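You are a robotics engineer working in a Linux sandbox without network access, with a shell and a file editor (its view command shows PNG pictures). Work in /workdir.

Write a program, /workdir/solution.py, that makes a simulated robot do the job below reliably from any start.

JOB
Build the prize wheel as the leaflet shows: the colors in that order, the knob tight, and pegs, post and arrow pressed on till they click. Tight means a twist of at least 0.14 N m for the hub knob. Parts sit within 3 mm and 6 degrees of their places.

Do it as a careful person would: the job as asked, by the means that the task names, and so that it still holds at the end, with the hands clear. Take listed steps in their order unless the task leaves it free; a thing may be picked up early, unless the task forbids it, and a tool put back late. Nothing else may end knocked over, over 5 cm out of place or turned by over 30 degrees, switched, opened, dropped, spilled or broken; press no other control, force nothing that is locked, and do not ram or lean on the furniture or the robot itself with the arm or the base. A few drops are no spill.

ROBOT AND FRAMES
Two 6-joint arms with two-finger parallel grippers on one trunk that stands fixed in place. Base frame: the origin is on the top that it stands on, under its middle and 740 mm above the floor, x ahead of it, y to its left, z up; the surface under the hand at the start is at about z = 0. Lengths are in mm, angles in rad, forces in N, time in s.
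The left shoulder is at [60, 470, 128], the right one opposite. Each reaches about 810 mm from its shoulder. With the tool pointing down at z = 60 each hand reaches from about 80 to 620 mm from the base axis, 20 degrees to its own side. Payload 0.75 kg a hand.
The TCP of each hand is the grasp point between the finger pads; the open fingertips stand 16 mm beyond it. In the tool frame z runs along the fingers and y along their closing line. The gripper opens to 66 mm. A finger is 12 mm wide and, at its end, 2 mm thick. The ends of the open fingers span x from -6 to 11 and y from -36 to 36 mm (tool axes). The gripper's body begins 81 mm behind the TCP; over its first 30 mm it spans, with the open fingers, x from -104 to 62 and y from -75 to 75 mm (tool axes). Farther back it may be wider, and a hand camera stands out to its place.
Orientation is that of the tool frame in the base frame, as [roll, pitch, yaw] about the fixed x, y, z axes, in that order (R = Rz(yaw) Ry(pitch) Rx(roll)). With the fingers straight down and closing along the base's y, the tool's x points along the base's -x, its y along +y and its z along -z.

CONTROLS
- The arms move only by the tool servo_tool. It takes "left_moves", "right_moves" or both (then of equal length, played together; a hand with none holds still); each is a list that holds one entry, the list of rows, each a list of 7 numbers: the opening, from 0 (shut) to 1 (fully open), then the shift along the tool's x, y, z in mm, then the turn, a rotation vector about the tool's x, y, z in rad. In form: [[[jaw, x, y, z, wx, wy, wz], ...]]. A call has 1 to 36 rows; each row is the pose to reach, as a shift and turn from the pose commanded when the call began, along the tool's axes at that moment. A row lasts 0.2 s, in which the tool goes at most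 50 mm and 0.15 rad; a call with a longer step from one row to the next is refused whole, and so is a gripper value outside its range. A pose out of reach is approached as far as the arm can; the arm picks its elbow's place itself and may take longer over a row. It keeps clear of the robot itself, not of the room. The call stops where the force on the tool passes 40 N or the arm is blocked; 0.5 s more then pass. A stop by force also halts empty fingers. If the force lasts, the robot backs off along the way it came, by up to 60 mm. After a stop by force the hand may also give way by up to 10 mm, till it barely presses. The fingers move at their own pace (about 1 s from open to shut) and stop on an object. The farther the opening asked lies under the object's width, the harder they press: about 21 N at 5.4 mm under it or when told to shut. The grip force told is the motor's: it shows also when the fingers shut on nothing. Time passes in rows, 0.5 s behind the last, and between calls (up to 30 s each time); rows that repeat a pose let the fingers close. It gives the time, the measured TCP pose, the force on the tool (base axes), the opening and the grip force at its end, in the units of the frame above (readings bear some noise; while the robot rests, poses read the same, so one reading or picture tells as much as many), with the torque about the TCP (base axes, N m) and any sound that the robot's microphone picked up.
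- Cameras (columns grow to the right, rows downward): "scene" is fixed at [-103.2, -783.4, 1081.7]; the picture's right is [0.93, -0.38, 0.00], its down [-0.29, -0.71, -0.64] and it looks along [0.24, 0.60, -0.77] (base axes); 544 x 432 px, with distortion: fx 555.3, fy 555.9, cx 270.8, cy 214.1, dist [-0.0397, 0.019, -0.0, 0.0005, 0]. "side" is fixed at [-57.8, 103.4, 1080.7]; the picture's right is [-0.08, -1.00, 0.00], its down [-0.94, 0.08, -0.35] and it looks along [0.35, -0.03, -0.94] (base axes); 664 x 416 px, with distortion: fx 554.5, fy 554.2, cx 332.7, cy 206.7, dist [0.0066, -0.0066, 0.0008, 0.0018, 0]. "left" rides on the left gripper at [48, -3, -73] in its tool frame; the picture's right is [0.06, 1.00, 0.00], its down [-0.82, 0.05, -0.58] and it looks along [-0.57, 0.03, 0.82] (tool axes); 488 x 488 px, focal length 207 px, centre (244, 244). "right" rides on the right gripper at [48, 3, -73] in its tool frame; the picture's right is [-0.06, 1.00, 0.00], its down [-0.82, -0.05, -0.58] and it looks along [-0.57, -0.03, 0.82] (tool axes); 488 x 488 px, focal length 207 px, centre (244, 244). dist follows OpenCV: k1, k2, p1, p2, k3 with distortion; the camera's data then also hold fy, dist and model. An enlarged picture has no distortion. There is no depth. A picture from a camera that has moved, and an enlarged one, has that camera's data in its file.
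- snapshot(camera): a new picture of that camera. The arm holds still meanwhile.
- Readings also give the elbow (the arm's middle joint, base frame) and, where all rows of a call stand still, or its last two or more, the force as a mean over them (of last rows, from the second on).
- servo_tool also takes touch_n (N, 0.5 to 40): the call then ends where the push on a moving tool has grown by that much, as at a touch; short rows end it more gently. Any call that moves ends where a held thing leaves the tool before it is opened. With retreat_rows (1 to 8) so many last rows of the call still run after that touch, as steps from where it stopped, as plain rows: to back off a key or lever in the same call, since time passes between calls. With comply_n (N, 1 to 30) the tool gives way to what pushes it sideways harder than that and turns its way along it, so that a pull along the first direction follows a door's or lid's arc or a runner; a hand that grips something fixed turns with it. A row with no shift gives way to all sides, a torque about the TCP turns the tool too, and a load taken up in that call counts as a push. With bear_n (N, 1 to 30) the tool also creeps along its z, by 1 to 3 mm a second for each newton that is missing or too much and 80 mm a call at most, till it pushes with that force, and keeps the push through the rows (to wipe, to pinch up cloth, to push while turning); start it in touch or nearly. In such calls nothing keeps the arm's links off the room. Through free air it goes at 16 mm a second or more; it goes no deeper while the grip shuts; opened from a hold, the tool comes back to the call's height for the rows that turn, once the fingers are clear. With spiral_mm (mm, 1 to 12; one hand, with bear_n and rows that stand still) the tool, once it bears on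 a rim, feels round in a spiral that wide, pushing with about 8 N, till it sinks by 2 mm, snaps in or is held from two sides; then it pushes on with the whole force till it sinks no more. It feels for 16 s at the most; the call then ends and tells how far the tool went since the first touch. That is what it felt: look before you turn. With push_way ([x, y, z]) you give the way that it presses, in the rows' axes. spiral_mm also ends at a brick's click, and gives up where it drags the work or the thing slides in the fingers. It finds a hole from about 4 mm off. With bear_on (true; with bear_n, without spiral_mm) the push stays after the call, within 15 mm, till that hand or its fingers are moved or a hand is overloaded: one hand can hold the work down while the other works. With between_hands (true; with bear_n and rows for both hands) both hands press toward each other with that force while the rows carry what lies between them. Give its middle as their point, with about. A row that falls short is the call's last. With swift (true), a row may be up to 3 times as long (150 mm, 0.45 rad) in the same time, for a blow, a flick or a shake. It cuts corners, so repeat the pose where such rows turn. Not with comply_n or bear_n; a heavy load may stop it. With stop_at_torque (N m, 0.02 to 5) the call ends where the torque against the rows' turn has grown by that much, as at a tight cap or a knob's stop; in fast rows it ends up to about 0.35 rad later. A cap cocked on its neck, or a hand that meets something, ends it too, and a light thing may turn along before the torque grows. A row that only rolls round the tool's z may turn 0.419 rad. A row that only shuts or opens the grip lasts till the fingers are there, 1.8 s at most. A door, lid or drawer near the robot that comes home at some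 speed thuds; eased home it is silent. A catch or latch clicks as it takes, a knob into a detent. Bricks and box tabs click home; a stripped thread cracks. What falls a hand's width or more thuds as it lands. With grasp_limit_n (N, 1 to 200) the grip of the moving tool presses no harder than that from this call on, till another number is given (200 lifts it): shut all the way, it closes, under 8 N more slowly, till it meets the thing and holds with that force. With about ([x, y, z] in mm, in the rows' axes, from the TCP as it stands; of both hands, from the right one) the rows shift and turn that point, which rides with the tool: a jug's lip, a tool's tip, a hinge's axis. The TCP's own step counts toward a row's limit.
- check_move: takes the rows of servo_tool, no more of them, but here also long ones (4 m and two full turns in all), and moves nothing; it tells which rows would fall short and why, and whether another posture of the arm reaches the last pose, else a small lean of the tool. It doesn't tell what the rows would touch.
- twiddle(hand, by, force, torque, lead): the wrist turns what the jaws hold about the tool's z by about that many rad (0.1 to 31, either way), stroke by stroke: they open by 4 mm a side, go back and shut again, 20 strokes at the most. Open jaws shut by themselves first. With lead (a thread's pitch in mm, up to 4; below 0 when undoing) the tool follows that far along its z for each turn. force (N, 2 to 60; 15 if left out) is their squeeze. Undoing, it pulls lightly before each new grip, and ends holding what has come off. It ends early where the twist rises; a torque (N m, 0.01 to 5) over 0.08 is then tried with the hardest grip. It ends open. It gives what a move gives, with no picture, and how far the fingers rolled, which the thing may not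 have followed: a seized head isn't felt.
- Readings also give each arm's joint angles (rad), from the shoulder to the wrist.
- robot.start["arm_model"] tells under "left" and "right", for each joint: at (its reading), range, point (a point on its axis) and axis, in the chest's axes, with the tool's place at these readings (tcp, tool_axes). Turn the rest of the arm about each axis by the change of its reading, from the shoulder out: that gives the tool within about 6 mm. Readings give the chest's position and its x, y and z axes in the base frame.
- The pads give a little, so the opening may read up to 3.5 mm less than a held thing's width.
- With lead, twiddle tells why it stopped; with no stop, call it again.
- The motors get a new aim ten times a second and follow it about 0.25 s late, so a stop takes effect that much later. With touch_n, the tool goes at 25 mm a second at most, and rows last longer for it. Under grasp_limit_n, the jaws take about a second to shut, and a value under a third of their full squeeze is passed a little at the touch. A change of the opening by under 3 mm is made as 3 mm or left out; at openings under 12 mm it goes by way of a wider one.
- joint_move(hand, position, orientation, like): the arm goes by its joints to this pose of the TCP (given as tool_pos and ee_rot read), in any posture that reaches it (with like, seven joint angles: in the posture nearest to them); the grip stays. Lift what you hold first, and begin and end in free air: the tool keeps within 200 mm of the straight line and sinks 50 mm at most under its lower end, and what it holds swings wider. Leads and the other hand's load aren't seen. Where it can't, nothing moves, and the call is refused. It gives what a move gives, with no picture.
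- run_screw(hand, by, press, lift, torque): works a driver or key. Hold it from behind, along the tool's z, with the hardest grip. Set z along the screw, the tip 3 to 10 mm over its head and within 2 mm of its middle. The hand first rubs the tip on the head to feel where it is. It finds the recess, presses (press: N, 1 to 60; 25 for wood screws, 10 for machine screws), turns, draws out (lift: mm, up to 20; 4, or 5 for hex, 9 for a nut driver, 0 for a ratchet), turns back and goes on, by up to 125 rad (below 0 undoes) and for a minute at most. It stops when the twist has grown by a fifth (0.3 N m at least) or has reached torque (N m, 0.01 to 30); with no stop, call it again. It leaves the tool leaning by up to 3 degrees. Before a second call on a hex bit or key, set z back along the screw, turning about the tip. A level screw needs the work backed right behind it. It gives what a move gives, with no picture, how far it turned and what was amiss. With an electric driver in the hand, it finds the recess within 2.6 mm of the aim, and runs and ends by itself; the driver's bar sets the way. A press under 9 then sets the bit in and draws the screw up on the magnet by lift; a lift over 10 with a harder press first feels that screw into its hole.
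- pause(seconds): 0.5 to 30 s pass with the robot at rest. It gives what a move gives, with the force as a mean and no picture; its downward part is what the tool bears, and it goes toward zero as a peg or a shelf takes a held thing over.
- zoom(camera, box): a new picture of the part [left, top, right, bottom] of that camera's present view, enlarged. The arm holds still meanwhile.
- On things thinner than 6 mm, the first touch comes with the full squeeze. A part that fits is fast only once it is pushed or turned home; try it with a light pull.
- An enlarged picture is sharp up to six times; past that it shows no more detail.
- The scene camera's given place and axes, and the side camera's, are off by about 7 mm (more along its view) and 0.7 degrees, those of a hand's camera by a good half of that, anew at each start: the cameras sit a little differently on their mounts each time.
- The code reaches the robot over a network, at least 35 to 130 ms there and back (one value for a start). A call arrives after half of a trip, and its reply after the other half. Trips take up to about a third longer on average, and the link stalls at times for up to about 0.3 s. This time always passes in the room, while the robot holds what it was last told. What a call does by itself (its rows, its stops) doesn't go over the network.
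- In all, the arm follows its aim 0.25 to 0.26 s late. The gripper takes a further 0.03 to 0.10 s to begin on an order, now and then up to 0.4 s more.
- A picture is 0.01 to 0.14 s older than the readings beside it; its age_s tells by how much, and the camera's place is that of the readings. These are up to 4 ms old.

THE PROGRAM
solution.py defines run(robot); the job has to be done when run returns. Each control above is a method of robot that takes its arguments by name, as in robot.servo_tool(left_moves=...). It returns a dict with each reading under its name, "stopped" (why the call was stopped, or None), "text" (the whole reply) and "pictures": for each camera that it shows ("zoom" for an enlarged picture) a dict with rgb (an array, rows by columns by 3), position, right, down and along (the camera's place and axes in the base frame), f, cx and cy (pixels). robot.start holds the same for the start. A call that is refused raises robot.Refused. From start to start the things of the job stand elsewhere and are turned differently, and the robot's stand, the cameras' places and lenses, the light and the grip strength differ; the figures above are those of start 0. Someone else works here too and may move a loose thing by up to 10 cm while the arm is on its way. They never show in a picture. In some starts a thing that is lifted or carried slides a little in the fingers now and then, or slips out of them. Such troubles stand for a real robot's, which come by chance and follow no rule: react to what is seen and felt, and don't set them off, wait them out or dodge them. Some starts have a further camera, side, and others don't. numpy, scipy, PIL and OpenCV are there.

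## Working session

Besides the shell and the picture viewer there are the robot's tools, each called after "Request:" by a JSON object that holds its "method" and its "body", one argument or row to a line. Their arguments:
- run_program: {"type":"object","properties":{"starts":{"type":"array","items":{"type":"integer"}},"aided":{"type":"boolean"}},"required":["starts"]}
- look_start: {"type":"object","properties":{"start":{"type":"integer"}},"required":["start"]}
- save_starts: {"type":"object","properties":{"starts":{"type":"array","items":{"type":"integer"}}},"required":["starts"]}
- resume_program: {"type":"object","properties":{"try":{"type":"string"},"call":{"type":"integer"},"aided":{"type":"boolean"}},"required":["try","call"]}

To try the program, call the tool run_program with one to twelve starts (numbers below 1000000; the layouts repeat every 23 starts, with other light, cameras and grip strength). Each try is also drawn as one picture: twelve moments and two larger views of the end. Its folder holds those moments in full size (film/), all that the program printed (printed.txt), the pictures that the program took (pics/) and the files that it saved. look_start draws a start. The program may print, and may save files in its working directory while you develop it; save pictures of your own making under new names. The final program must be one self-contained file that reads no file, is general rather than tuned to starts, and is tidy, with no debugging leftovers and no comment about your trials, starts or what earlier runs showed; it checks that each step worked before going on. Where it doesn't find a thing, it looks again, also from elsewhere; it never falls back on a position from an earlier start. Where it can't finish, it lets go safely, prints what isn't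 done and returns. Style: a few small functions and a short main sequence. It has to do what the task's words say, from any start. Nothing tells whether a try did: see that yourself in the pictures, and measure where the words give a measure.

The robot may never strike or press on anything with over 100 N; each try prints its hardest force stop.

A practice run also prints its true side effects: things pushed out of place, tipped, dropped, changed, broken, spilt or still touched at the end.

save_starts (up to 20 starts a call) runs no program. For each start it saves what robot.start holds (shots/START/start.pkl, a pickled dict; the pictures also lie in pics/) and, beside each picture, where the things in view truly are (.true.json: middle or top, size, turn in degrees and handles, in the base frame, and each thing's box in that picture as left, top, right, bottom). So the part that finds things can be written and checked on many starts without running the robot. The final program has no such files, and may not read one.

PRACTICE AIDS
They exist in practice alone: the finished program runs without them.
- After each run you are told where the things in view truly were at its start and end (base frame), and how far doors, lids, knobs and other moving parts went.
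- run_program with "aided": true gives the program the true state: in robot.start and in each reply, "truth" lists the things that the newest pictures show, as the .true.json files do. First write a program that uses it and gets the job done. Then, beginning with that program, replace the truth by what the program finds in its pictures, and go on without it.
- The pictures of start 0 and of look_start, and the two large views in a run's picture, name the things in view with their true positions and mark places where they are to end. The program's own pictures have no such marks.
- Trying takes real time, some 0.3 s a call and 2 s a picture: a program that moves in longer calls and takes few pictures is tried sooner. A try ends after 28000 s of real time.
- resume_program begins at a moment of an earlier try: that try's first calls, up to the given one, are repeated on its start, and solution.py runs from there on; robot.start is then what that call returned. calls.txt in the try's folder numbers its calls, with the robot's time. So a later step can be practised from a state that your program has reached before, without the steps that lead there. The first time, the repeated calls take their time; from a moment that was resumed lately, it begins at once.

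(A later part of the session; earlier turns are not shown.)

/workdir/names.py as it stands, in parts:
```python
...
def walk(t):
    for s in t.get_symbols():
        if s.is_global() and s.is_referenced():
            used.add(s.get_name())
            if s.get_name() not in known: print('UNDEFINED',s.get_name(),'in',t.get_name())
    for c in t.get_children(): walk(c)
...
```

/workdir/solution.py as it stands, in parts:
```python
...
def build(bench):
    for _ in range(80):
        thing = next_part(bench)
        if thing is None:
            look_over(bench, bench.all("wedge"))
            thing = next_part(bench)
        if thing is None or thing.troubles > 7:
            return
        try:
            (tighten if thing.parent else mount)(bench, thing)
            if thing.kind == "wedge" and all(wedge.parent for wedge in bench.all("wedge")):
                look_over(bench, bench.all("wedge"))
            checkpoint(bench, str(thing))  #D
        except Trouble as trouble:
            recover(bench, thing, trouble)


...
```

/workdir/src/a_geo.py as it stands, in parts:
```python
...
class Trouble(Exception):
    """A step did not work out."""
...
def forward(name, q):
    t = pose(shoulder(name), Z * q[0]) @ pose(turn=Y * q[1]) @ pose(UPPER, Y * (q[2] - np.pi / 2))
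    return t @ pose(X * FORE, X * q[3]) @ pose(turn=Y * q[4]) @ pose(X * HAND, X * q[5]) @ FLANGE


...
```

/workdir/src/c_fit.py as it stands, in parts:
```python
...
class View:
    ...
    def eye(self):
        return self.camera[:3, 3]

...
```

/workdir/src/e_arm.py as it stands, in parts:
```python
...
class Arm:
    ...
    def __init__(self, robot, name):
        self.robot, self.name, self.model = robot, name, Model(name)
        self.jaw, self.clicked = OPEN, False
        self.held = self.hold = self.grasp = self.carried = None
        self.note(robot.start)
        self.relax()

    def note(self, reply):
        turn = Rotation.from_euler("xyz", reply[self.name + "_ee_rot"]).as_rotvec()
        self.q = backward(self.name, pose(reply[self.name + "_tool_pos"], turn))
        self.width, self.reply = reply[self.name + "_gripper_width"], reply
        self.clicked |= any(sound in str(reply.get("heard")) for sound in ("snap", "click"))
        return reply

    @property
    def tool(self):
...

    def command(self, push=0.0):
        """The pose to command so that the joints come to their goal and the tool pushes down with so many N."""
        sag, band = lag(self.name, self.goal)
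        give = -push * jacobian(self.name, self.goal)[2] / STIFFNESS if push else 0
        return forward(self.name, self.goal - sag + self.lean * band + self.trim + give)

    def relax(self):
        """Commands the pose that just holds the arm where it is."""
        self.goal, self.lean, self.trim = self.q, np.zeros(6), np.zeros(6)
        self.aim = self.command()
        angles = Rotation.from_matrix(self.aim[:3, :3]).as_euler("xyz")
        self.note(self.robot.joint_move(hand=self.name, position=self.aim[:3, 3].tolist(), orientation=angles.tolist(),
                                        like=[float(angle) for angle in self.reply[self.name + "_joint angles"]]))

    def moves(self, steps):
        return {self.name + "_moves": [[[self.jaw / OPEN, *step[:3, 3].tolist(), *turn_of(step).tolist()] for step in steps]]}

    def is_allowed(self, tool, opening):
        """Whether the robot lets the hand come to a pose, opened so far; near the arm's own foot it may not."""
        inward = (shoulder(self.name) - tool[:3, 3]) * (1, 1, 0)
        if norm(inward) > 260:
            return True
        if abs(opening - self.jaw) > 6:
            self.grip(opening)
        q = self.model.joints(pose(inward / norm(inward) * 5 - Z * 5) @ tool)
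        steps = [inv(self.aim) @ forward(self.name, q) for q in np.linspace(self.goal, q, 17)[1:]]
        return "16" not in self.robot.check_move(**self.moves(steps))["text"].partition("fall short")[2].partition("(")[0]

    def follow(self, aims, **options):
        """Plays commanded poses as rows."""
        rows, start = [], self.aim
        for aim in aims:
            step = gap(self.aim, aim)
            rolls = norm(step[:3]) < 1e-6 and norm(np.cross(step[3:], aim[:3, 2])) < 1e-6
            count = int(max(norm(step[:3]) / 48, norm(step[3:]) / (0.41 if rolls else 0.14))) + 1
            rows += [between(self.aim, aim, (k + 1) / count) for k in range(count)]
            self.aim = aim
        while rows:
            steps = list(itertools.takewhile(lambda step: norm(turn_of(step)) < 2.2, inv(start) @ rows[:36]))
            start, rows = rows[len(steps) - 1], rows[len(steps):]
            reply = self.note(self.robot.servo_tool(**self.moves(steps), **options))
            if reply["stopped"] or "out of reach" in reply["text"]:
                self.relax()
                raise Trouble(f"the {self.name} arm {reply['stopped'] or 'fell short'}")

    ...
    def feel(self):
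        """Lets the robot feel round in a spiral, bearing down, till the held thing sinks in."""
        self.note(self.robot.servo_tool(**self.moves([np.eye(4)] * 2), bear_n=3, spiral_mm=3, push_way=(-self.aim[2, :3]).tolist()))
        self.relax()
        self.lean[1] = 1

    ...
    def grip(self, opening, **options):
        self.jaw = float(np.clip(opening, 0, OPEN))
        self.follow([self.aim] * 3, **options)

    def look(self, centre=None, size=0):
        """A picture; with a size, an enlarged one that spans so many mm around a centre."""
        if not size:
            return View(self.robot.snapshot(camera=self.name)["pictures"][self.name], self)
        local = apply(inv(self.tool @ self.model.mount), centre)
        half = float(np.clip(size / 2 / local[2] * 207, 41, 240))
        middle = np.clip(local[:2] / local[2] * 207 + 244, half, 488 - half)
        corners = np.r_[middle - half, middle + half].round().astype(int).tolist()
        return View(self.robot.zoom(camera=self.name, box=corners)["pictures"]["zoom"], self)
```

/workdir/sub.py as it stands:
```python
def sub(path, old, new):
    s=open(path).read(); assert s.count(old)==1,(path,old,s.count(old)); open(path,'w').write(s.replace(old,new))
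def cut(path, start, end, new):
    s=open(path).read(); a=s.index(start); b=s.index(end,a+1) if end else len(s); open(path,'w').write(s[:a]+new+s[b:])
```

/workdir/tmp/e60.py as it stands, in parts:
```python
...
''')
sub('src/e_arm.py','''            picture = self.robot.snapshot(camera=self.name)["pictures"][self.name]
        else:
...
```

```bash
cd /workdir && cat src/g_room.py src/h_plan.py; cat build.sh; cat dev/tap.py
```

```text
# ---------------------------------------------------------------- keeping the arms clear

def surface(low, high, step=14):
    """Points on the faces of a box."""
    axes = [np.linspace(a, b, int((b - a) / step) + 2) for a, b in zip(low, high)]
    grid = np.stack(np.meshgrid(*axes), -1).reshape(-1, 3)
    return grid[(np.isclose(grid, low) | np.isclose(grid, high)).any(1)]


def finger_skin():
    sections, points = np.array(FINGER)[::-1], []
    for z in 16 - np.linspace(0, 97 ** 0.7, 24) ** (1 / 0.7):
        x0, x1, y0, y1 = (np.interp(z, sections[:, 0], column) for column in sections.T[1:])
        points += [(x, y, z) for x in np.linspace(x0, x1, 9) for y in (y0, y1)]
    return np.array(points)


def leaflet_steps(width):
    return [Prism(box(10, width, (x, 0)), -3, 0) for x in range(5, 301, 10)]


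SKIN = finger_skin()
BODY = np.concatenate([surface((-25, -76, -111), (25, 76, -81)), surface((-104, -40, -111), (0, 40, -81)),
                       surface((-135, -40, -165), (0, 40, -111)), surface((25, -22, -100), (68, 22, -60)),
                       surface((-32, -36, -230), (32, 36, -111))])
EASY = np.array([[-2.6, -1.5, 0.36, -2.0, 0.3, -2.9], [2.6, 1.17, 2.95, 2.0, 2.12, 2.9]])
SAFE_HEIGHT, BENT = 110.0, 0.75


def finger_points(opening):
    half = SKIN + Y * opening / 2
    return np.r_[half, half * (1, -1, 1)]


def strain(arm, q):
    """A cost for joint angles near their limits, or so stretched that friction reads as a large force; infinite beyond."""
    low, high = np.clip(EASY, *arm.model.limits)
    spare = -1 if q is None else np.minimum(q - low, (high - q) * (1, 3, 1, 1, 1.5, 1))
    if np.min(spare) < 0:
        return np.inf
    return 3 * np.clip(0.45 - spare, 0, None).sum() + 6 * max(0.85 - q[2], 0) + 0.3 * abs(q[3]) + 0.1 * abs(q[5])


def within_reach(arm, tool, bend):
    """The joint angles for a pose that is drawn toward the shoulder till the elbow bends so far, and tilted as needed."""
    wrist = apply(inv(arm.model.foot()) @ tool, -Z * (HAND + arm.model.longer)) - shoulder(arm.name)
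    span = (norm(UPPER) + FORE) * np.cos((bend + arm.model.errors[2] - np.arctan2(UPPER[0], UPPER[2])) / 2)
    pull = max(1 - np.sqrt(max(span ** 2 - wrist[2] ** 2, 0)) / norm(wrist[:2]), 0)
    q = arm.model.joints(pose(-wrist * (pull, pull, 0)) @ tool)
    return None if q is None else np.minimum(q, [np.inf] * 4 + [min(EASY[1, 4], arm.model.limits[1, 4]), np.inf])


def column(arm, tool, step=12):
    """The joint angles on the way up from a pose, straight at first, till the hand and its load are at a safe height."""
    lowest = apply(tool, np.r_[finger_points(OPEN), BODY, arm.load])[:, 2].min()
    height, clear = max(SAFE_HEIGHT - lowest, 1), arm.model.joints(raised(tool, 15))
    bend = np.clip(0 if clear is None else clear[2], EASY[0, 2] + 0.02, BENT)
    return [within_reach(arm, raised(tool, height * share), bend) for share in eased(int(height / step) + 2)]


class Room:
    """The heights of all that stands on the table, grown sideways by several margins."""

    CORNER, SIZE = np.array([-350, -850]), (1250, 1700)

    def __init__(self, solids):
        pieces = [apply(where, prism.points) for shape, where in solids for prism in shape if prism.hides]
        self.heights = np.zeros(self.SIZE, np.int16)
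        for points in sorted(pieces, key=lambda points: points[:, 2].max()):
            hull = cv2.convexHull((points[:, :2] - self.CORNER)[:, ::-1].round().astype(np.int32))
            cv2.fillConvexPoly(self.heights, hull, int(round(points[:, 2].max())))
        self.grown = {margin: cv2.dilate(self.heights, np.ones((2 * margin + 1,) * 2)) for margin in (0, 3, 7, 18)}

    def cells(self, points):
        return tuple(np.clip((points[:, :2] - self.CORNER).round().astype(int), 0, np.array(self.SIZE) - 1).T)

    def spare(self, points, margin):
        return (points[:, 2] - self.grown[margin][self.cells(points)]).min()

    def cost(self, arm, q, opening, passing=False):
        """What speaks against a posture; infinite where the arm would touch something."""
        if strain(arm, q) == np.inf and not (passing and q is not None):
            return np.inf
        tool = arm.model.tool(q)
        elbow = apply(pose(shoulder(arm.name), Z * q[0]) @ pose(turn=Y * q[1]), UPPER)
        body = np.r_[apply(tool, BODY), np.linspace(apply(tool, -Z * HAND), elbow, 12) - Z * 35]
        fingers = apply(tool, np.r_[finger_points(opening), arm.load] if passing else finger_points(opening))
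        if self.spare(fingers, 0) < 0.5 or self.spare(body, 7) < 4:
            return np.inf
        cost = 1.0 * (self.spare(body, 18) < 12)
        if passing:
            return cost + 2.0 * (self.spare(fingers, 18) < 12)
        return cost + strain(arm, q) + 2.0 * (self.spare(fingers, 3) < 0.5) + 0.5 * (self.spare(fingers, 7) < 0.5)

    def approach_cost(self, arm, tool, opening, rise):
        """The cost of a pose that is approached from above, in a straight line over the last so many mm."""
        q = arm.model.joints(tool)
        cost = self.cost(arm, q, opening)
        if cost < np.inf:
            cost += max(strain(arm, arm.model.joints(raised(tool, rise))) - strain(arm, q), 0)
        if cost < np.inf and strain(arm, arm.model.joints(raised(tool, SAFE_HEIGHT))) > 2.5:
            cost += 0.2 * max(self.cost(arm, q, opening) for q in column(arm, tool, step=30))
        return cost

    def route(self, arm, start, end):
        """The best path of joint angles between two postures at a safe height; None where none is free."""
        def drawn_in(q):
            tool = arm.model.tool(q)
            wrist = (apply(tool, -Z * HAND) - shoulder(arm.name)) * (1, 1, 0)
            return arm.model.joints(pose(wrist * (290 / norm(wrist) - 1) + Z * 30) @ tool)

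        first, last, middle = drawn_in(start), drawn_in(end), (start + end) / 2 - np.eye(6)[1] * 0.15
        best, outward = (np.inf, None), np.eye(6)[0] * 0.3 * SIDE[arm.name]
        for vias in ([], [middle], [first], [last], [first, last], [start + outward, end + outward]):
            stops = [start, *(via for via in vias if via is not None), end]
            path = [q for a, b in zip(stops, stops[1:]) for q in joint_line(arm.name, a, b, 30)]
            cost = sum(self.cost(arm, q, arm.width, True) for q in path[1:-1]) + 0.5 * len(vias)
            best = min(best, (cost, path), key=cheapest)
            if cost < 1.5:
                break
        return best[1]

    def free_spots(self, radius):
        """Places on the table with so much free room around them."""
        room = cv2.distanceTransform((self.heights == 0).astype(np.uint8), cv2.DIST_L2, 3)
        spots = np.array([(x, y) for x in range(60, 480, 15) for y in range(-420, 421, 15)])
        spare = room[self.cells(spots)] - radius
        return spots[spare > 0], spare[spare > 0]


# ---------------------------------------------------------------- choosing an arm and a grip

TURNS = np.arange(24) * np.pi / 12
TILTS = (0, 0.25, -0.25, 0.5, -0.5, 0.75, -0.75)
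TIPS = np.array([3.5, 0, 16])
# how far above its seat a part first meets what it goes on, and how far the fingers open beyond it to let go
ENTRY = {"bearing": 55, "disc": 43, "knob": 12, "wedge": 4.5, "peg": 10.3, "post": 14.7, "arrow": 9.2}
RELEASE = dict.fromkeys(ENTRY, 9) | {"wedge": 5, "peg": 5}
# how far the fingers open beyond a part to take it, and how far they may slide down one that is pressed home
LEEWAY, OVERSHOOT = 7.0, 4.0
SNAP_FITS = "peg", "post", "arrow"
# the cost of setting a part down on its way
DETOUR = 3.5


class Grip:
    """The tool's pose on a part, from where the lowest fingertip goes. A grip that is not final only serves to move the part."""

    def __init__(self, spot, yaw, width, tilt, roll=0.0, cost=0.0, final=True):
        rise = 4.8 * abs(np.sin(tilt)) + (width + LEEWAY) / 2 * abs(np.sin(roll))
        self.tool = spot @ pose(Z * rise, Z * yaw) @ DOWN @ pose(turn=X * roll) @ pose(turn=Y * tilt) @ pose(-TIPS)
        self.width, self.cost, self.final = width, cost + 6 * abs(roll), final

    def opening(self, leeway=LEEWAY):
        return min(self.width + leeway, OPEN)

    def is_like(self, other):
        return self.width == other.width and norm(self.tool[:3, 2] - other.tool[:3, 2]) < 0.15


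def upright_grips(spot, sides, tilts=TILTS, rolls=(0,), final=True):
    return [Grip(pose(spot), yaw, width, tilt, roll, 3 * abs(tilt), final and not roll)
            for yaw, width in sides for tilt in tilts for roll in rolls]


def slanted_grips(spot, width, rolls=(0,), cost=0.0):
    """Grips on a thing that lies on its side. Taken aslant from its top end, it can be stood up; best with the camera above."""
    return [Grip(spot, yaw, width, tilt * side, roll, cost + (3 * abs(tilt - 0.7) + 0.5 * (side < 0) if tilt > 0.5 else abs(tilt)),
                 tilt > 0.5 and abs(roll) < 0.25)
            for yaw, side in ((0, 1), (np.pi, -1)) for tilt in (0.7, 0.61, 0.52, 0.3, 0, -0.3, -0.6) for roll in rolls]


ROUND = {width: [(yaw, width) for yaw in TURNS] for width in (13, 30, 32, 33)}
ACROSS = [(np.pi / 2, 51), (-np.pi / 2, 51)]
GRIPS = {"bearing": upright_grips(Z * 2, ROUND[32]),
         "disc": upright_grips(Z * 12, ROUND[30]),
         "knob": [Grip(flat(0, 0, yaw, 3) @ pose(-X * TIPS[0]), yaw=0, width=33, tilt=0) for yaw in TURNS[1::2]] +
                 upright_grips(Z * 3, ROUND[33][::2], TILTS[1:], final=False),
         "wedge": upright_grips(Z * 6.5, ACROSS, np.arange(-3, 4) * 0.2) +
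                  [grip for y in (-9, 0, 9) for grip in upright_grips((0, y, 1.5), ACROSS, TILTS, (-0.15, 0, 0.15), False)],
         "peg": slanted_grips(inv(LYING) @ pose((1.5, 0, 1.2)), 13, (0, 0.17, -0.17, 0.34, -0.34)),
         "post": upright_grips(Z * 28, [(k * np.pi / 2, (13.8, 19.3)[k % 2]) for k in range(4)]) +
                 [grip for (rest, *_), width in zip(RESTS["post"][1:], (19.3, 13.8))
                  for grip in slanted_grips(inv(rest) @ pose((2, 0, 2)), width, cost=3)],
         "arrow": upright_grips(Z * 2.5, [(0, 15.7), (np.pi, 15.7)], TILTS, (0, 0.2, -0.2))}


def points_down(tool):
    return tool[2, 2] < -0.4


def hold_cost(room, arm, where, grip, leeway, rise):
    tool = where @ grip.tool
    return room.approach_cost(arm, tool, grip.opening(leeway), rise) if points_down(tool) else np.inf


def options(room, holds, places, leeway, rise, sunk=0.0):
    """For each arm and grip that can hold a thing at one of the places: the least cost, and that place."""
    found, known = {}, {}
    for (arm, grip), where in itertools.product(holds, places):
        key = arm.name, grip.width, (np.round(where @ grip.tool, 2) + 0.0).tobytes()
        if key not in known:
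            known[key] = hold_cost(room, arm, where, grip, leeway, rise)
            if sunk and known[key] < np.inf:
                known[key] += 3 * (room.spare(apply(where @ grip.tool, finger_points(grip.opening(leeway))), 0) < sunk)
        if known[key] < found.get((arm, grip), (np.inf,))[0]:
            found[arm, grip] = known[key], where
    return found


def stopover(room, thing, firsts, seconds):
    """The best way to set a thing down on the table with one of the first holds, for one of the second: cost, arm, grip, place."""
    spots, spare = room.free_spots(extent(thing.kind)[1] / 2 + 8)
    best, rests = (np.inf, None, None, None), [usual_rest(thing.kind)]
    if thing.rest is not None and thing.rest[2, 2] < rests[0][2, 2]:
        rests.append(thing.rest)
    for rest, *arms in itertools.product(rests, *(dict.fromkeys(arm for arm, _ in costs) for costs in (firsts, seconds))):
        holds = [sorted(((cost, arm, grip) for (owner, grip), cost in costs.items() if owner is arm and points_down(rest @ grip.tool)),
                        key=cheapest)[:8] for arm, costs in zip(arms, (firsts, seconds))]
        far = np.max([abs(norm(spots - shoulder(arm.name)[:2]) - 380) for arm in arms], 0)
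        chosen = []
        for spot in spots[np.argsort(np.clip(far, 80, None) - 2 * np.clip(spare, 0, 25))] if all(holds) else ():
            if all(norm(spot - other) > 35 for other in chosen) and len(chosen) < (5 if best[0] < np.inf else 25):
                chosen.append(spot)
                for yaw in TURNS[::2]:
                    where = flat(*spot, yaw) @ rest @ pose(-extent(thing.kind)[0] * (1, 1, 0))
                    down, up = (min(((cost + hold_cost(room, arm, where, grip, LEEWAY, 25), arm, grip) for cost, arm, grip in some),
                                    key=cheapest) for some in holds)
                    best = min(best, (down[0] + up[0], *down[1:], where), key=cheapest)
    return best


def pick_options(room, arms, thing):
    spins = TURNS[::2] if thing.kind == "peg" and thing.pose[2, 2] > 0.9 else [0]
    return options(room, itertools.product(arms, GRIPS[thing.kind]), [thing.pose @ flat(0, 0, spin) for spin in spins], LEEWAY, 25)


def plan(room, arms, thing, picks, seats, later):
    """Which of the arms and grips that can pick a thing to use, where to bring it, and whether that is one of its seats.

    With no seats it is only to be moved, to where it can be taken in the room as that will be later."""
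    holds = [(arm, grip) for arm in arms for grip in GRIPS[thing.kind]
             if grip.final and ((arm, grip) in picks or grip.cost < 1 or thing.kind == "post")]
    places = dict.fromkeys(holds, (0, None))
    if seats:
        places = options(room, holds, seats, RELEASE[thing.kind], ENTRY[thing.kind] + 12, OVERSHOOT * (thing.kind in SNAP_FITS))
    own = {(arm, grip): grip.cost + 2 * sum(arm is other and grip.is_like(failed) for other, failed in thing.shunned)
           for arm, grip in {*picks, *places}}
    firsts, seconds = ({key: cost + own[key] for key, (cost, _) in found.items()} for found in (picks, places))
    if not seconds:
        raise Trouble(f"no hand can mount the {thing}")
    cost, *best = min(((picks[key][0] + seconds[key], *key, places[key][1], True) for key in seconds if seats and key in picks),
                      key=cheapest, default=(np.inf,))
    if cost > min(firsts.values()) + min(seconds.values()) + DETOUR:
        relay = stopover(later, thing, firsts, seconds)
        cost, *best = min((cost, *best), (relay[0] + DETOUR, *relay[1:], False), key=cheapest)
    if cost == np.inf:
        raise Trouble(f"no way to bring the {thing} to its seat")
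    dbg('plan', thing, best[0].name, GRIPS[thing.kind].index(best[1]), round(cost, 1), '' if best[3] else ('RELAY', best[2][:2, 3]))  #D
    return best
#!/bin/sh
# usage: build.sh [dev files...]   (no dev files: the final program, debug lines stripped)
if [ $# = 0 ]; then cat src/*.py | grep -v '#D$' > solution.py; else cat src/*.py "$@" > solution.py; fi; python3 names.py


# ======== DEV HARNESS (not part of the final program)
import pickle, time, sys, base64, traceback
np.set_printoptions(precision=2, suppress=True, linewidth=200)
TAP=[None]
def dbg(*a):
    with open('dbg.txt','a') as f: print('%4d'%(TAP[0].calls if TAP[0] else 0),*[round(float(x),2) if isinstance(x,(float,np.floating)) else x for x in a],file=f)
class Tap:
    def __init__(s, robot, calls=0):
        s.robot, s.start, s.Refused, s.calls = robot, robot.start, robot.Refused, calls; TAP[0]=s
        s.f=open('log.pks','wb'); pickle.dump((calls,'start',{},robot.start),s.f)
    def __getattr__(s, k):
        if k.startswith('__'): raise AttributeError(k)
        def f(**a):
            s.calls+=1; r = getattr(s.robot, k)(**a); pickle.dump((s.calls,k,a,r if k in('zoom','snapshot') else {**r,'pictures':{}}),s.f); s.f.flush()
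            extra=[l for l in r['text'].split('\n') if not l.startswith(('left','right','chest','clock','taken clock','stops so far','every row'))] if k not in('zoom','snapshot') else []
            if extra: dbg('TEXT',k,' / '.join(extra)[:300])
            return r
        return f
_fit=fit
def fit(views,shape,guess,slack,reach,others=(),pivot=None):
    r=_fit(views,shape,guess,slack,reach,others,pivot)
    if len(views)==1 and views[0].focal>208 and TAP[0]:
        kind=lambda sh:next((k for k in SHAPES if SHAPES[k] is sh),None); v=views[0]
        if kind(shape) is None: return r
        with open('fits.pks','ab') as f: pickle.dump(dict(call=TAP[0].calls,kind=kind(shape),guess=guess,slack=slack,reach=reach,others=[(kind(s),w) for s,w in others],pivot=pivot,pose=r.pose,camera=v.camera,free=np.packbits(v.free),width=v.width),f)
    return r
def checkpoint(b,tag):
    ix=lambda t: None if t is None else b.things.index(t)
    st=dict(calls=TAP[0].calls,colours=b.colours,leaflet=b.leaflet[1],things=[{**{k:v for k,v in vars(t).items() if k not in('shape','shunned')},'parent':ix(t.parent),'seat':t.seat and (ix(t.seat[0]),t.seat[1])} for t in b.things],
        arms=[{**{k:v for k,v in vars(a).items() if k not in('robot','model','reply','hold')},'hold':a.held and GRIPS[a.held.kind].index(a.hold),'held':ix(a.held),'errors':a.model.errors,'longer':a.model.longer} for a in b.arms])
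    pickle.dump(st,open('ck_%d.pkl'%TAP[0].calls,'wb')); dbg('CHECKPOINT',tag,'cpu %.0f'%time.process_time())
def restore(robot,blob):
    st=pickle.loads(base64.b64decode(blob)); robot=Tap(robot,st['calls']); b=Bench.__new__(Bench)
    b.colours,b.leaflet,b.views=st['colours'],(leaflet_steps(424),st['leaflet']),[]
    b.things=[Thing(t['kind'],t['place']) for t in st['things']]; b.arms=[]
    for t,d in zip(b.things,st['things']): vars(t).update(d); t.parent=None if d['parent'] is None else b.things[d['parent']]; t.seat=t.seat and (b.things[t.seat[0]],t.seat[1])
    for t in b.things:
        if t.parent and not t.seat: t.seat=t.parent,t.place; t.tight=True; t.thread=0
    for d in st['arms']:
        a=Arm.__new__(Arm); vars(a).update(d); a.robot=robot; a.model=Model(a.name); a.model.errors=d['errors']; a.model.longer=d.get('longer',1.5); a.held=None if d['held'] is None else b.things[d['held']]; a.hold=a.held and GRIPS[a.held.kind][d.get('hold') or 0]; a.reply=robot.start; a.clicked=False; a.grasp=d.get('grasp',a.carried); b.arms.append(a)
    return b
def truth(arm,names):
    r=arm.reply; T=r['truth']; T=T['things'] if isinstance(T,dict) else T
    return [(t['name'],t['centre'],t['yaw'],t['tilt']) for t in T if any(n in t['name'] for n in names)]
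```

```bash
cd /workdir && grep -n "Refused" src/*; grep -l -i "refus" runs/0[34]*/printed.txt runs/0[34]*/dbg.txt | head; grep -l Traceback runs/0[34]*/printed.txt
```

```text
runs/032_start1/printed.txt
runs/034_start2/printed.txt
runs/034_start4/printed.txt
runs/034_start6/printed.txt
runs/034_start7/printed.txt
```

```bash
cd /workdir && cat > tmp/e63.py <<'E'
from sub import *
p='src/e_arm.py'
sub(p,'''        self.note(robot.start)
        self.relax()

''','''        self.note(robot.start)
        self.aim = forward(name, self.q)
        self.relax()

    def call(self, control, **arguments):
        try:
            return getattr(self.robot, control)(**arguments)
        except self.robot.Refused as refusal:
            raise Trouble(f"{control} was refused for the {self.name} arm: {refusal}") from None

''')
sub(p,'''        self.aim = self.command()
        angles = Rotation.from_matrix(self.aim[:3, :3]).as_euler("xyz")
        self.note(self.robot.joint_move(hand=self.name, position=self.aim[:3, 3].tolist(), orientation=angles.tolist(),
                                        like=[float(angle) for angle in self.reply[self.name + "_joint angles"]]))
''','''        aim, like = self.command(), [float(angle) for angle in self.reply[self.name + "_joint angles"]]
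        angles = Rotation.from_matrix(aim[:3, :3]).as_euler("xyz")
        try:
            self.note(self.call("joint_move", hand=self.name, position=aim[:3, 3].tolist(), orientation=angles.tolist(), like=like))
            self.aim = aim
        except Trouble:
            self.follow([aim])
''')
sub(p,'''self.robot.check_move(**self.moves(steps))''','''self.call("check_move", **self.moves(steps))''')
sub(p,'''self.note(self.robot.servo_tool(**self.moves(steps), **options))
            if reply["stopped"] or "out of reach" in reply["text"]:
                self.relax()
''','''self.note(self.call("servo_tool", **self.moves(steps), **options))
            if reply["stopped"] or "out of reach" in reply["text"]:
                self.aim = forward(self.name, self.q)
                self.relax()
''')
sub(p,'''        self.note(self.robot.servo_tool(**self.moves([np.eye(4)] * 2), bear_n=3, spiral_mm=3, push_way=(-self.aim[2, :3]).tolist()))
        self.relax()
''','''        self.note(self.call("servo_tool", **self.moves([np.eye(4)] * 2), bear_n=3, spiral_mm=3, push_way=(-self.aim[2, :3]).tolist()))
        self.aim = forward(self.name, self.q)
        self.relax()
''')
sub(p,'''self.robot.snapshot(camera=self.name)''','''self.call("snapshot", camera=self.name)''')
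sub(p,'''self.robot.zoom(camera=self.name, box=corners)''','''self.call("zoom", camera=self.name, box=corners)''')
E
PYTHONPATH=. python3 tmp/e63.py; grep -n "options" src/e_arm.py; grep -n "\.roll(\|\.grip(" src/*.py; cat names.py
```

```text
102:    def follow(self, aims, **options):
114:            reply = self.note(self.call("servo_tool", **self.moves(steps), **options))
199:    def roll(self, angle, pace=0.4, push=0.0, **options):
205:        self.follow(aims + aims[-1:] * 2, **options)
207:    def grip(self, opening, **options):
209:        self.follow([self.aim] * 3, **options)
src/b_shapes.py:11:        sides = np.roll(self.corners, -1, 0) - self.corners
src/b_shapes.py:15:        self.sharp = (self.ways * np.roll(self.ways, 1, 0)).sum(1) < 0.8
src/b_shapes.py:35:        for corner in self.corners[(facing != np.roll(facing, 1)) | (facing & self.sharp)]:
src/b_shapes.py:86:        ways = np.roll(hull, -1, 0) - hull
src/e_arm.py:97:            self.grip(opening)
src/f_find.py:210:        if norm(wheel + np.roll(wheel, 3, 0)).max() < 0.3 * norm(wheel).mean():
src/j_hands.py:218:            arm.grip(grip.opening())
src/j_hands.py:235:    arm.grip(0)
src/j_hands.py:251:    arm.grip(max(arm.jaw, arm.width + 2 + leeway))
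src/k_steps.py:112:    arm.grip(46)
src/k_steps.py:113:    arm.roll(-STROKE)
src/k_steps.py:115:    arm.grip(0)
src/k_steps.py:126:        arm.roll(arm.goal[5] + step, 0.3, push=7)
import symtable,builtins,sys
src=open('solution.py').read(); top=symtable.symtable(src,'s','exec'); known={s.get_name() for s in top.get_symbols() if s.is_assigned() or s.is_imported() or s.is_namespace()}|set(dir(builtins))
used=set()
def walk(t):
    for s in t.get_symbols():
        if s.is_global() and s.is_referenced():
            used.add(s.get_name())
            if s.get_name() not in known: print('UNDEFINED',s.get_name(),'in',t.get_name())
    for c in t.get_children(): walk(c)
walk(top)
if '-u' in sys.argv: print('unused',[s.get_name() for s in top.get_symbols() if s.get_name() not in used])
```

```bash
cd /workdir && cat > tmp/e64.py <<'E'
from sub import *
p='src/e_arm.py'
sub(p,'''        except Trouble:
            self.follow([aim])
''','''        except Trouble as trouble:
            print(trouble)
''')
sub(p,'def follow(self, aims, **options):','def follow(self, aims):')
sub(p,'**self.moves(steps), **options))','**self.moves(steps)))')
sub(p,'push=0.0, **options):','push=0.0):')
sub(p,'aims[-1:] * 2, **options)','aims[-1:] * 2)')
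sub(p,'def grip(self, opening, **options):','def grip(self, opening):')
sub(p,'[self.aim] * 3, **options)','[self.aim] * 3)')
E
PYTHONPATH=. python3 tmp/e64.py; ./build.sh; python3 names.py -u; grep -n "dbg\|checkpoint\|Tap\|#D" solution.py; wc solution.py; awk 'length>140' solution.py | wc -l; python3 -m pyflakes solution.py 2>&1 | head; python3 -c "
import ast,re
s=open('solution.py').read(); t=ast.parse(s)
attrs={n.attr for n in ast.walk(t) if isinstance(n,ast.Attribute) and isinstance(n.ctx,ast.Load)}
for c in t.body:
    if isinstance(c,ast.ClassDef):
        for f in c.body:
            if isinstance(f,ast.FunctionDef) and f.name not in attrs and not f.name.startswith('__'): print('unused method',c.name,f.name)
st={n.attr for n in ast.walk(t) if isinstance(n,ast.Attribute) and isinstance(n.ctx,ast.Store)}
print(st-attrs)
"; grep -n "^ *#" solution.py
```

```text
unused ['run', '_']
 2001 12368 97035 solution.py
1
python3.13: No module named pyflakes
set()
9:# ---------------------------------------------------------------- poses (4 x 4 matrices, mm and rad)
73:# ---------------------------------------------------------------- the arm's kinematics
108:# ---------------------------------------------------------------- the shapes of the parts
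222:# of the parts that are nearly round: their round outline, and the angle after which the rest repeats
236:# ---------------------------------------------------------------- pictures, and fitting shapes to their edges
405:# ---------------------------------------------------------------- where an arm truly is
480:# ---------------------------------------------------------------- moving one arm
697:# ---------------------------------------------------------------- finding things on the table
706:# how a kind lies on the table, the usual way first: its pose, the height of its outline, the period of its turn, a step of that
931:# ---------------------------------------------------------------- keeping the arms clear
1061:# ---------------------------------------------------------------- choosing an arm and a grip
1066:# how far above its seat a part first meets what it goes on, and how far the fingers open beyond it to let go
1069:# how far the fingers open beyond a part to take it, and how far they may slide down one that is pressed home
1072:# the cost of setting a part down on its way
1192:# ---------------------------------------------------------------- the two arms and what they know of the table
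1257:# ---------------------------------------------------------------- getting to know the table
1393:# ---------------------------------------------------------------- looking closely
1512:# ---------------------------------------------------------------- looking for what is not where it was
1573:# ---------------------------------------------------------------- taking and placing
1713:# ---------------------------------------------------------------- putting a part on its seat
1715:# how far to shift a part sideways, in turn, when it does not go in
1717:# the hardest push on a part that clicks home; beyond it a peg would slide in the fingers
1800:# ---------------------------------------------------------------- screwing the knob on
1803:# the wrist's torque when the knob is tight, with a margin for the joint's friction
1863:# ---------------------------------------------------------------- the job
```

Request:
{"method": "run_program", "body": {
  "starts": [93,97],
  "aided": true
}}

```text
start 93: the program ran to its end; ended at 1673 s after 1059 calls; force stops 0; side effects: none; picture: runs/044_start93/film.png
truly, at the start (base frame, mm): wheel base middle [345.0, 32.0, 37.0], turned -91.0 degrees; thrust bearing middle [57.0, 272.0, 6.0], turned -15.0 degrees; prize wheel disc middle [378.0, 338.0, 15.0], turned 83.0 degrees; red wedge middle [105.0, -328.0, 7.0], turned -76.0 degrees; blue wedge middle [436.0, -163.0, 7.0], turned -22.0 degrees; yellow wedge middle [347.0, -343.0, 7.0], turned 12.0 degrees; purple wedge middle [564.0, -231.0, 7.0], turned -43.0 degrees; orange wedge middle [312.0, -171.0, 7.0], turned 165.0 degrees; green wedge middle [87.0, -124.0, 7.0], turned 174.0 degrees; wheel peg middle [500.0, 29.0, 7.0], turned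 -65.0 degrees; wheel peg middle [196.0, 110.0, 7.0], turned -6.0 degrees; wheel peg middle [231.0, 241.0, 7.0], turned 60.0 degrees; wheel peg middle [152.0, 235.0, 7.0], turned 144.0 degrees; wheel peg middle [280.0, 199.0, 7.0], turned -10.0 degrees; wheel peg middle [165.0, -128.0, 7.0], turned -9.0 degrees; hub knob middle [229.0, 371.0, 11.0], turned -89.0 degrees
truly, at the end (base frame, mm): wheel base middle [345.0, 32.0, 37.0], turned -91.0 degrees; thrust bearing middle [345.0, 70.0, 24.0], turned 20.0 degrees; prize wheel disc middle [345.0, 70.0, 45.0], turned 28.0 degrees; red wedge middle [286.0, 72.0, 44.0], turned -92.0 degrees; blue wedge middle [314.0, 20.0, 44.0], turned -31.0 degrees; yellow wedge middle [373.0, 17.0, 44.0], turned 28.0 degrees; purple wedge middle [404.0, 68.0, 44.0], turned 88.0 degrees; orange wedge middle [377.0, 121.0, 44.0], turned 148.0 degrees; green wedge middle [317.0, 122.0, 44.0], turned -151.0 degrees; wheel peg middle [342.0, -24.0, 53.0], turned -77.0 degrees; wheel peg middle [425.0, 20.0, 53.0], turned -46.0 degrees; wheel peg middle [428.0, 114.0, 53.0], turned 58.0 degrees; wheel peg middle [348.0, 164.0, 53.0], turned 91.0 degrees; wheel peg middle [265.0, 119.0, 53.0], turned 161.0 degrees; wheel peg middle [262.0, 25.0, 53.0], turned 177.0 degrees; hub knob middle [345.0, 70.0, 72.0], turned -71.0 degrees

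start 97: the program ran to its end; ended at 1771 s after 1110 calls; force stops 0; side effects: none; picture: runs/044_start97/film.png
truly, at the start (base frame, mm): wheel base middle [318.0, -68.0, 37.0], turned -88.0 degrees; thrust bearing middle [173.0, -69.0, 6.0], turned 4.0 degrees; prize wheel disc middle [383.0, 229.0, 15.0], turned -102.0 degrees; red wedge middle [253.0, -436.0, 7.0], turned 72.0 degrees; blue wedge middle [86.0, -266.0, 7.0], turned -101.0 degrees; yellow wedge middle [167.0, -203.0, 7.0], turned -93.0 degrees; purple wedge middle [352.0, -380.0, 7.0], turned -71.0 degrees; orange wedge middle [260.0, -264.0, 7.0], turned -120.0 degrees; green wedge middle [349.0, -256.0, 7.0], turned -89.0 degrees; wheel peg middle [174.0, -116.0, 7.0], turned 76.0 degrees; wheel peg middle [159.0, -24.0, 7.0], turned -104.0 degrees; wheel peg middle [201.0, 166.0, 7.0], turned 72.0 degrees; wheel peg middle [488.0, -125.0, 7.0], turned -147.0 degrees; wheel peg middle [154.0, 49.0, 7.0], turned 179.0 degrees; wheel peg middle [486.0, -331.0, 7.0], turned 93.0 degrees; hub knob middle [82.0, 338.0, 11.0], turned 153.0 degrees
truly, at the end (base frame, mm): wheel base middle [317.0, -68.0, 37.0], turned -88.0 degrees; thrust bearing middle [316.0, -30.0, 24.0], turned -19.0 degrees; prize wheel disc middle [316.0, -30.0, 45.0], turned 154.0 degrees; red wedge middle [257.0, -34.0, 44.0], turned -86.0 degrees; blue wedge middle [290.0, -84.0, 44.0], turned -26.0 degrees; yellow wedge middle [349.0, -80.0, 44.0], turned 33.0 degrees; purple wedge middle [375.0, -27.0, 44.0], turned 94.0 degrees; orange wedge middle [343.0, 23.0, 44.0], turned 154.0 degrees; green wedge middle [283.0, 19.0, 44.0], turned -146.0 degrees; wheel peg middle [310.0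, 64.0, 53.0], turned 49.0 degrees; wheel peg middle [400.0, -72.0, 53.0], turned -24.0 degrees; wheel peg middle [395.0, 22.0, 53.0], turned 46.0 degrees; wheel peg middle [232.0, 12.0, 53.0], turned 157.0 degrees; wheel peg middle [322.0, -124.0, 53.0], turned 19.0 degrees; wheel peg middle [238.0, -82.0, 53.0], turned -147.0 degrees; hub knob middle [316.0, -30.0, 72.0], turned -149.0 degrees
```

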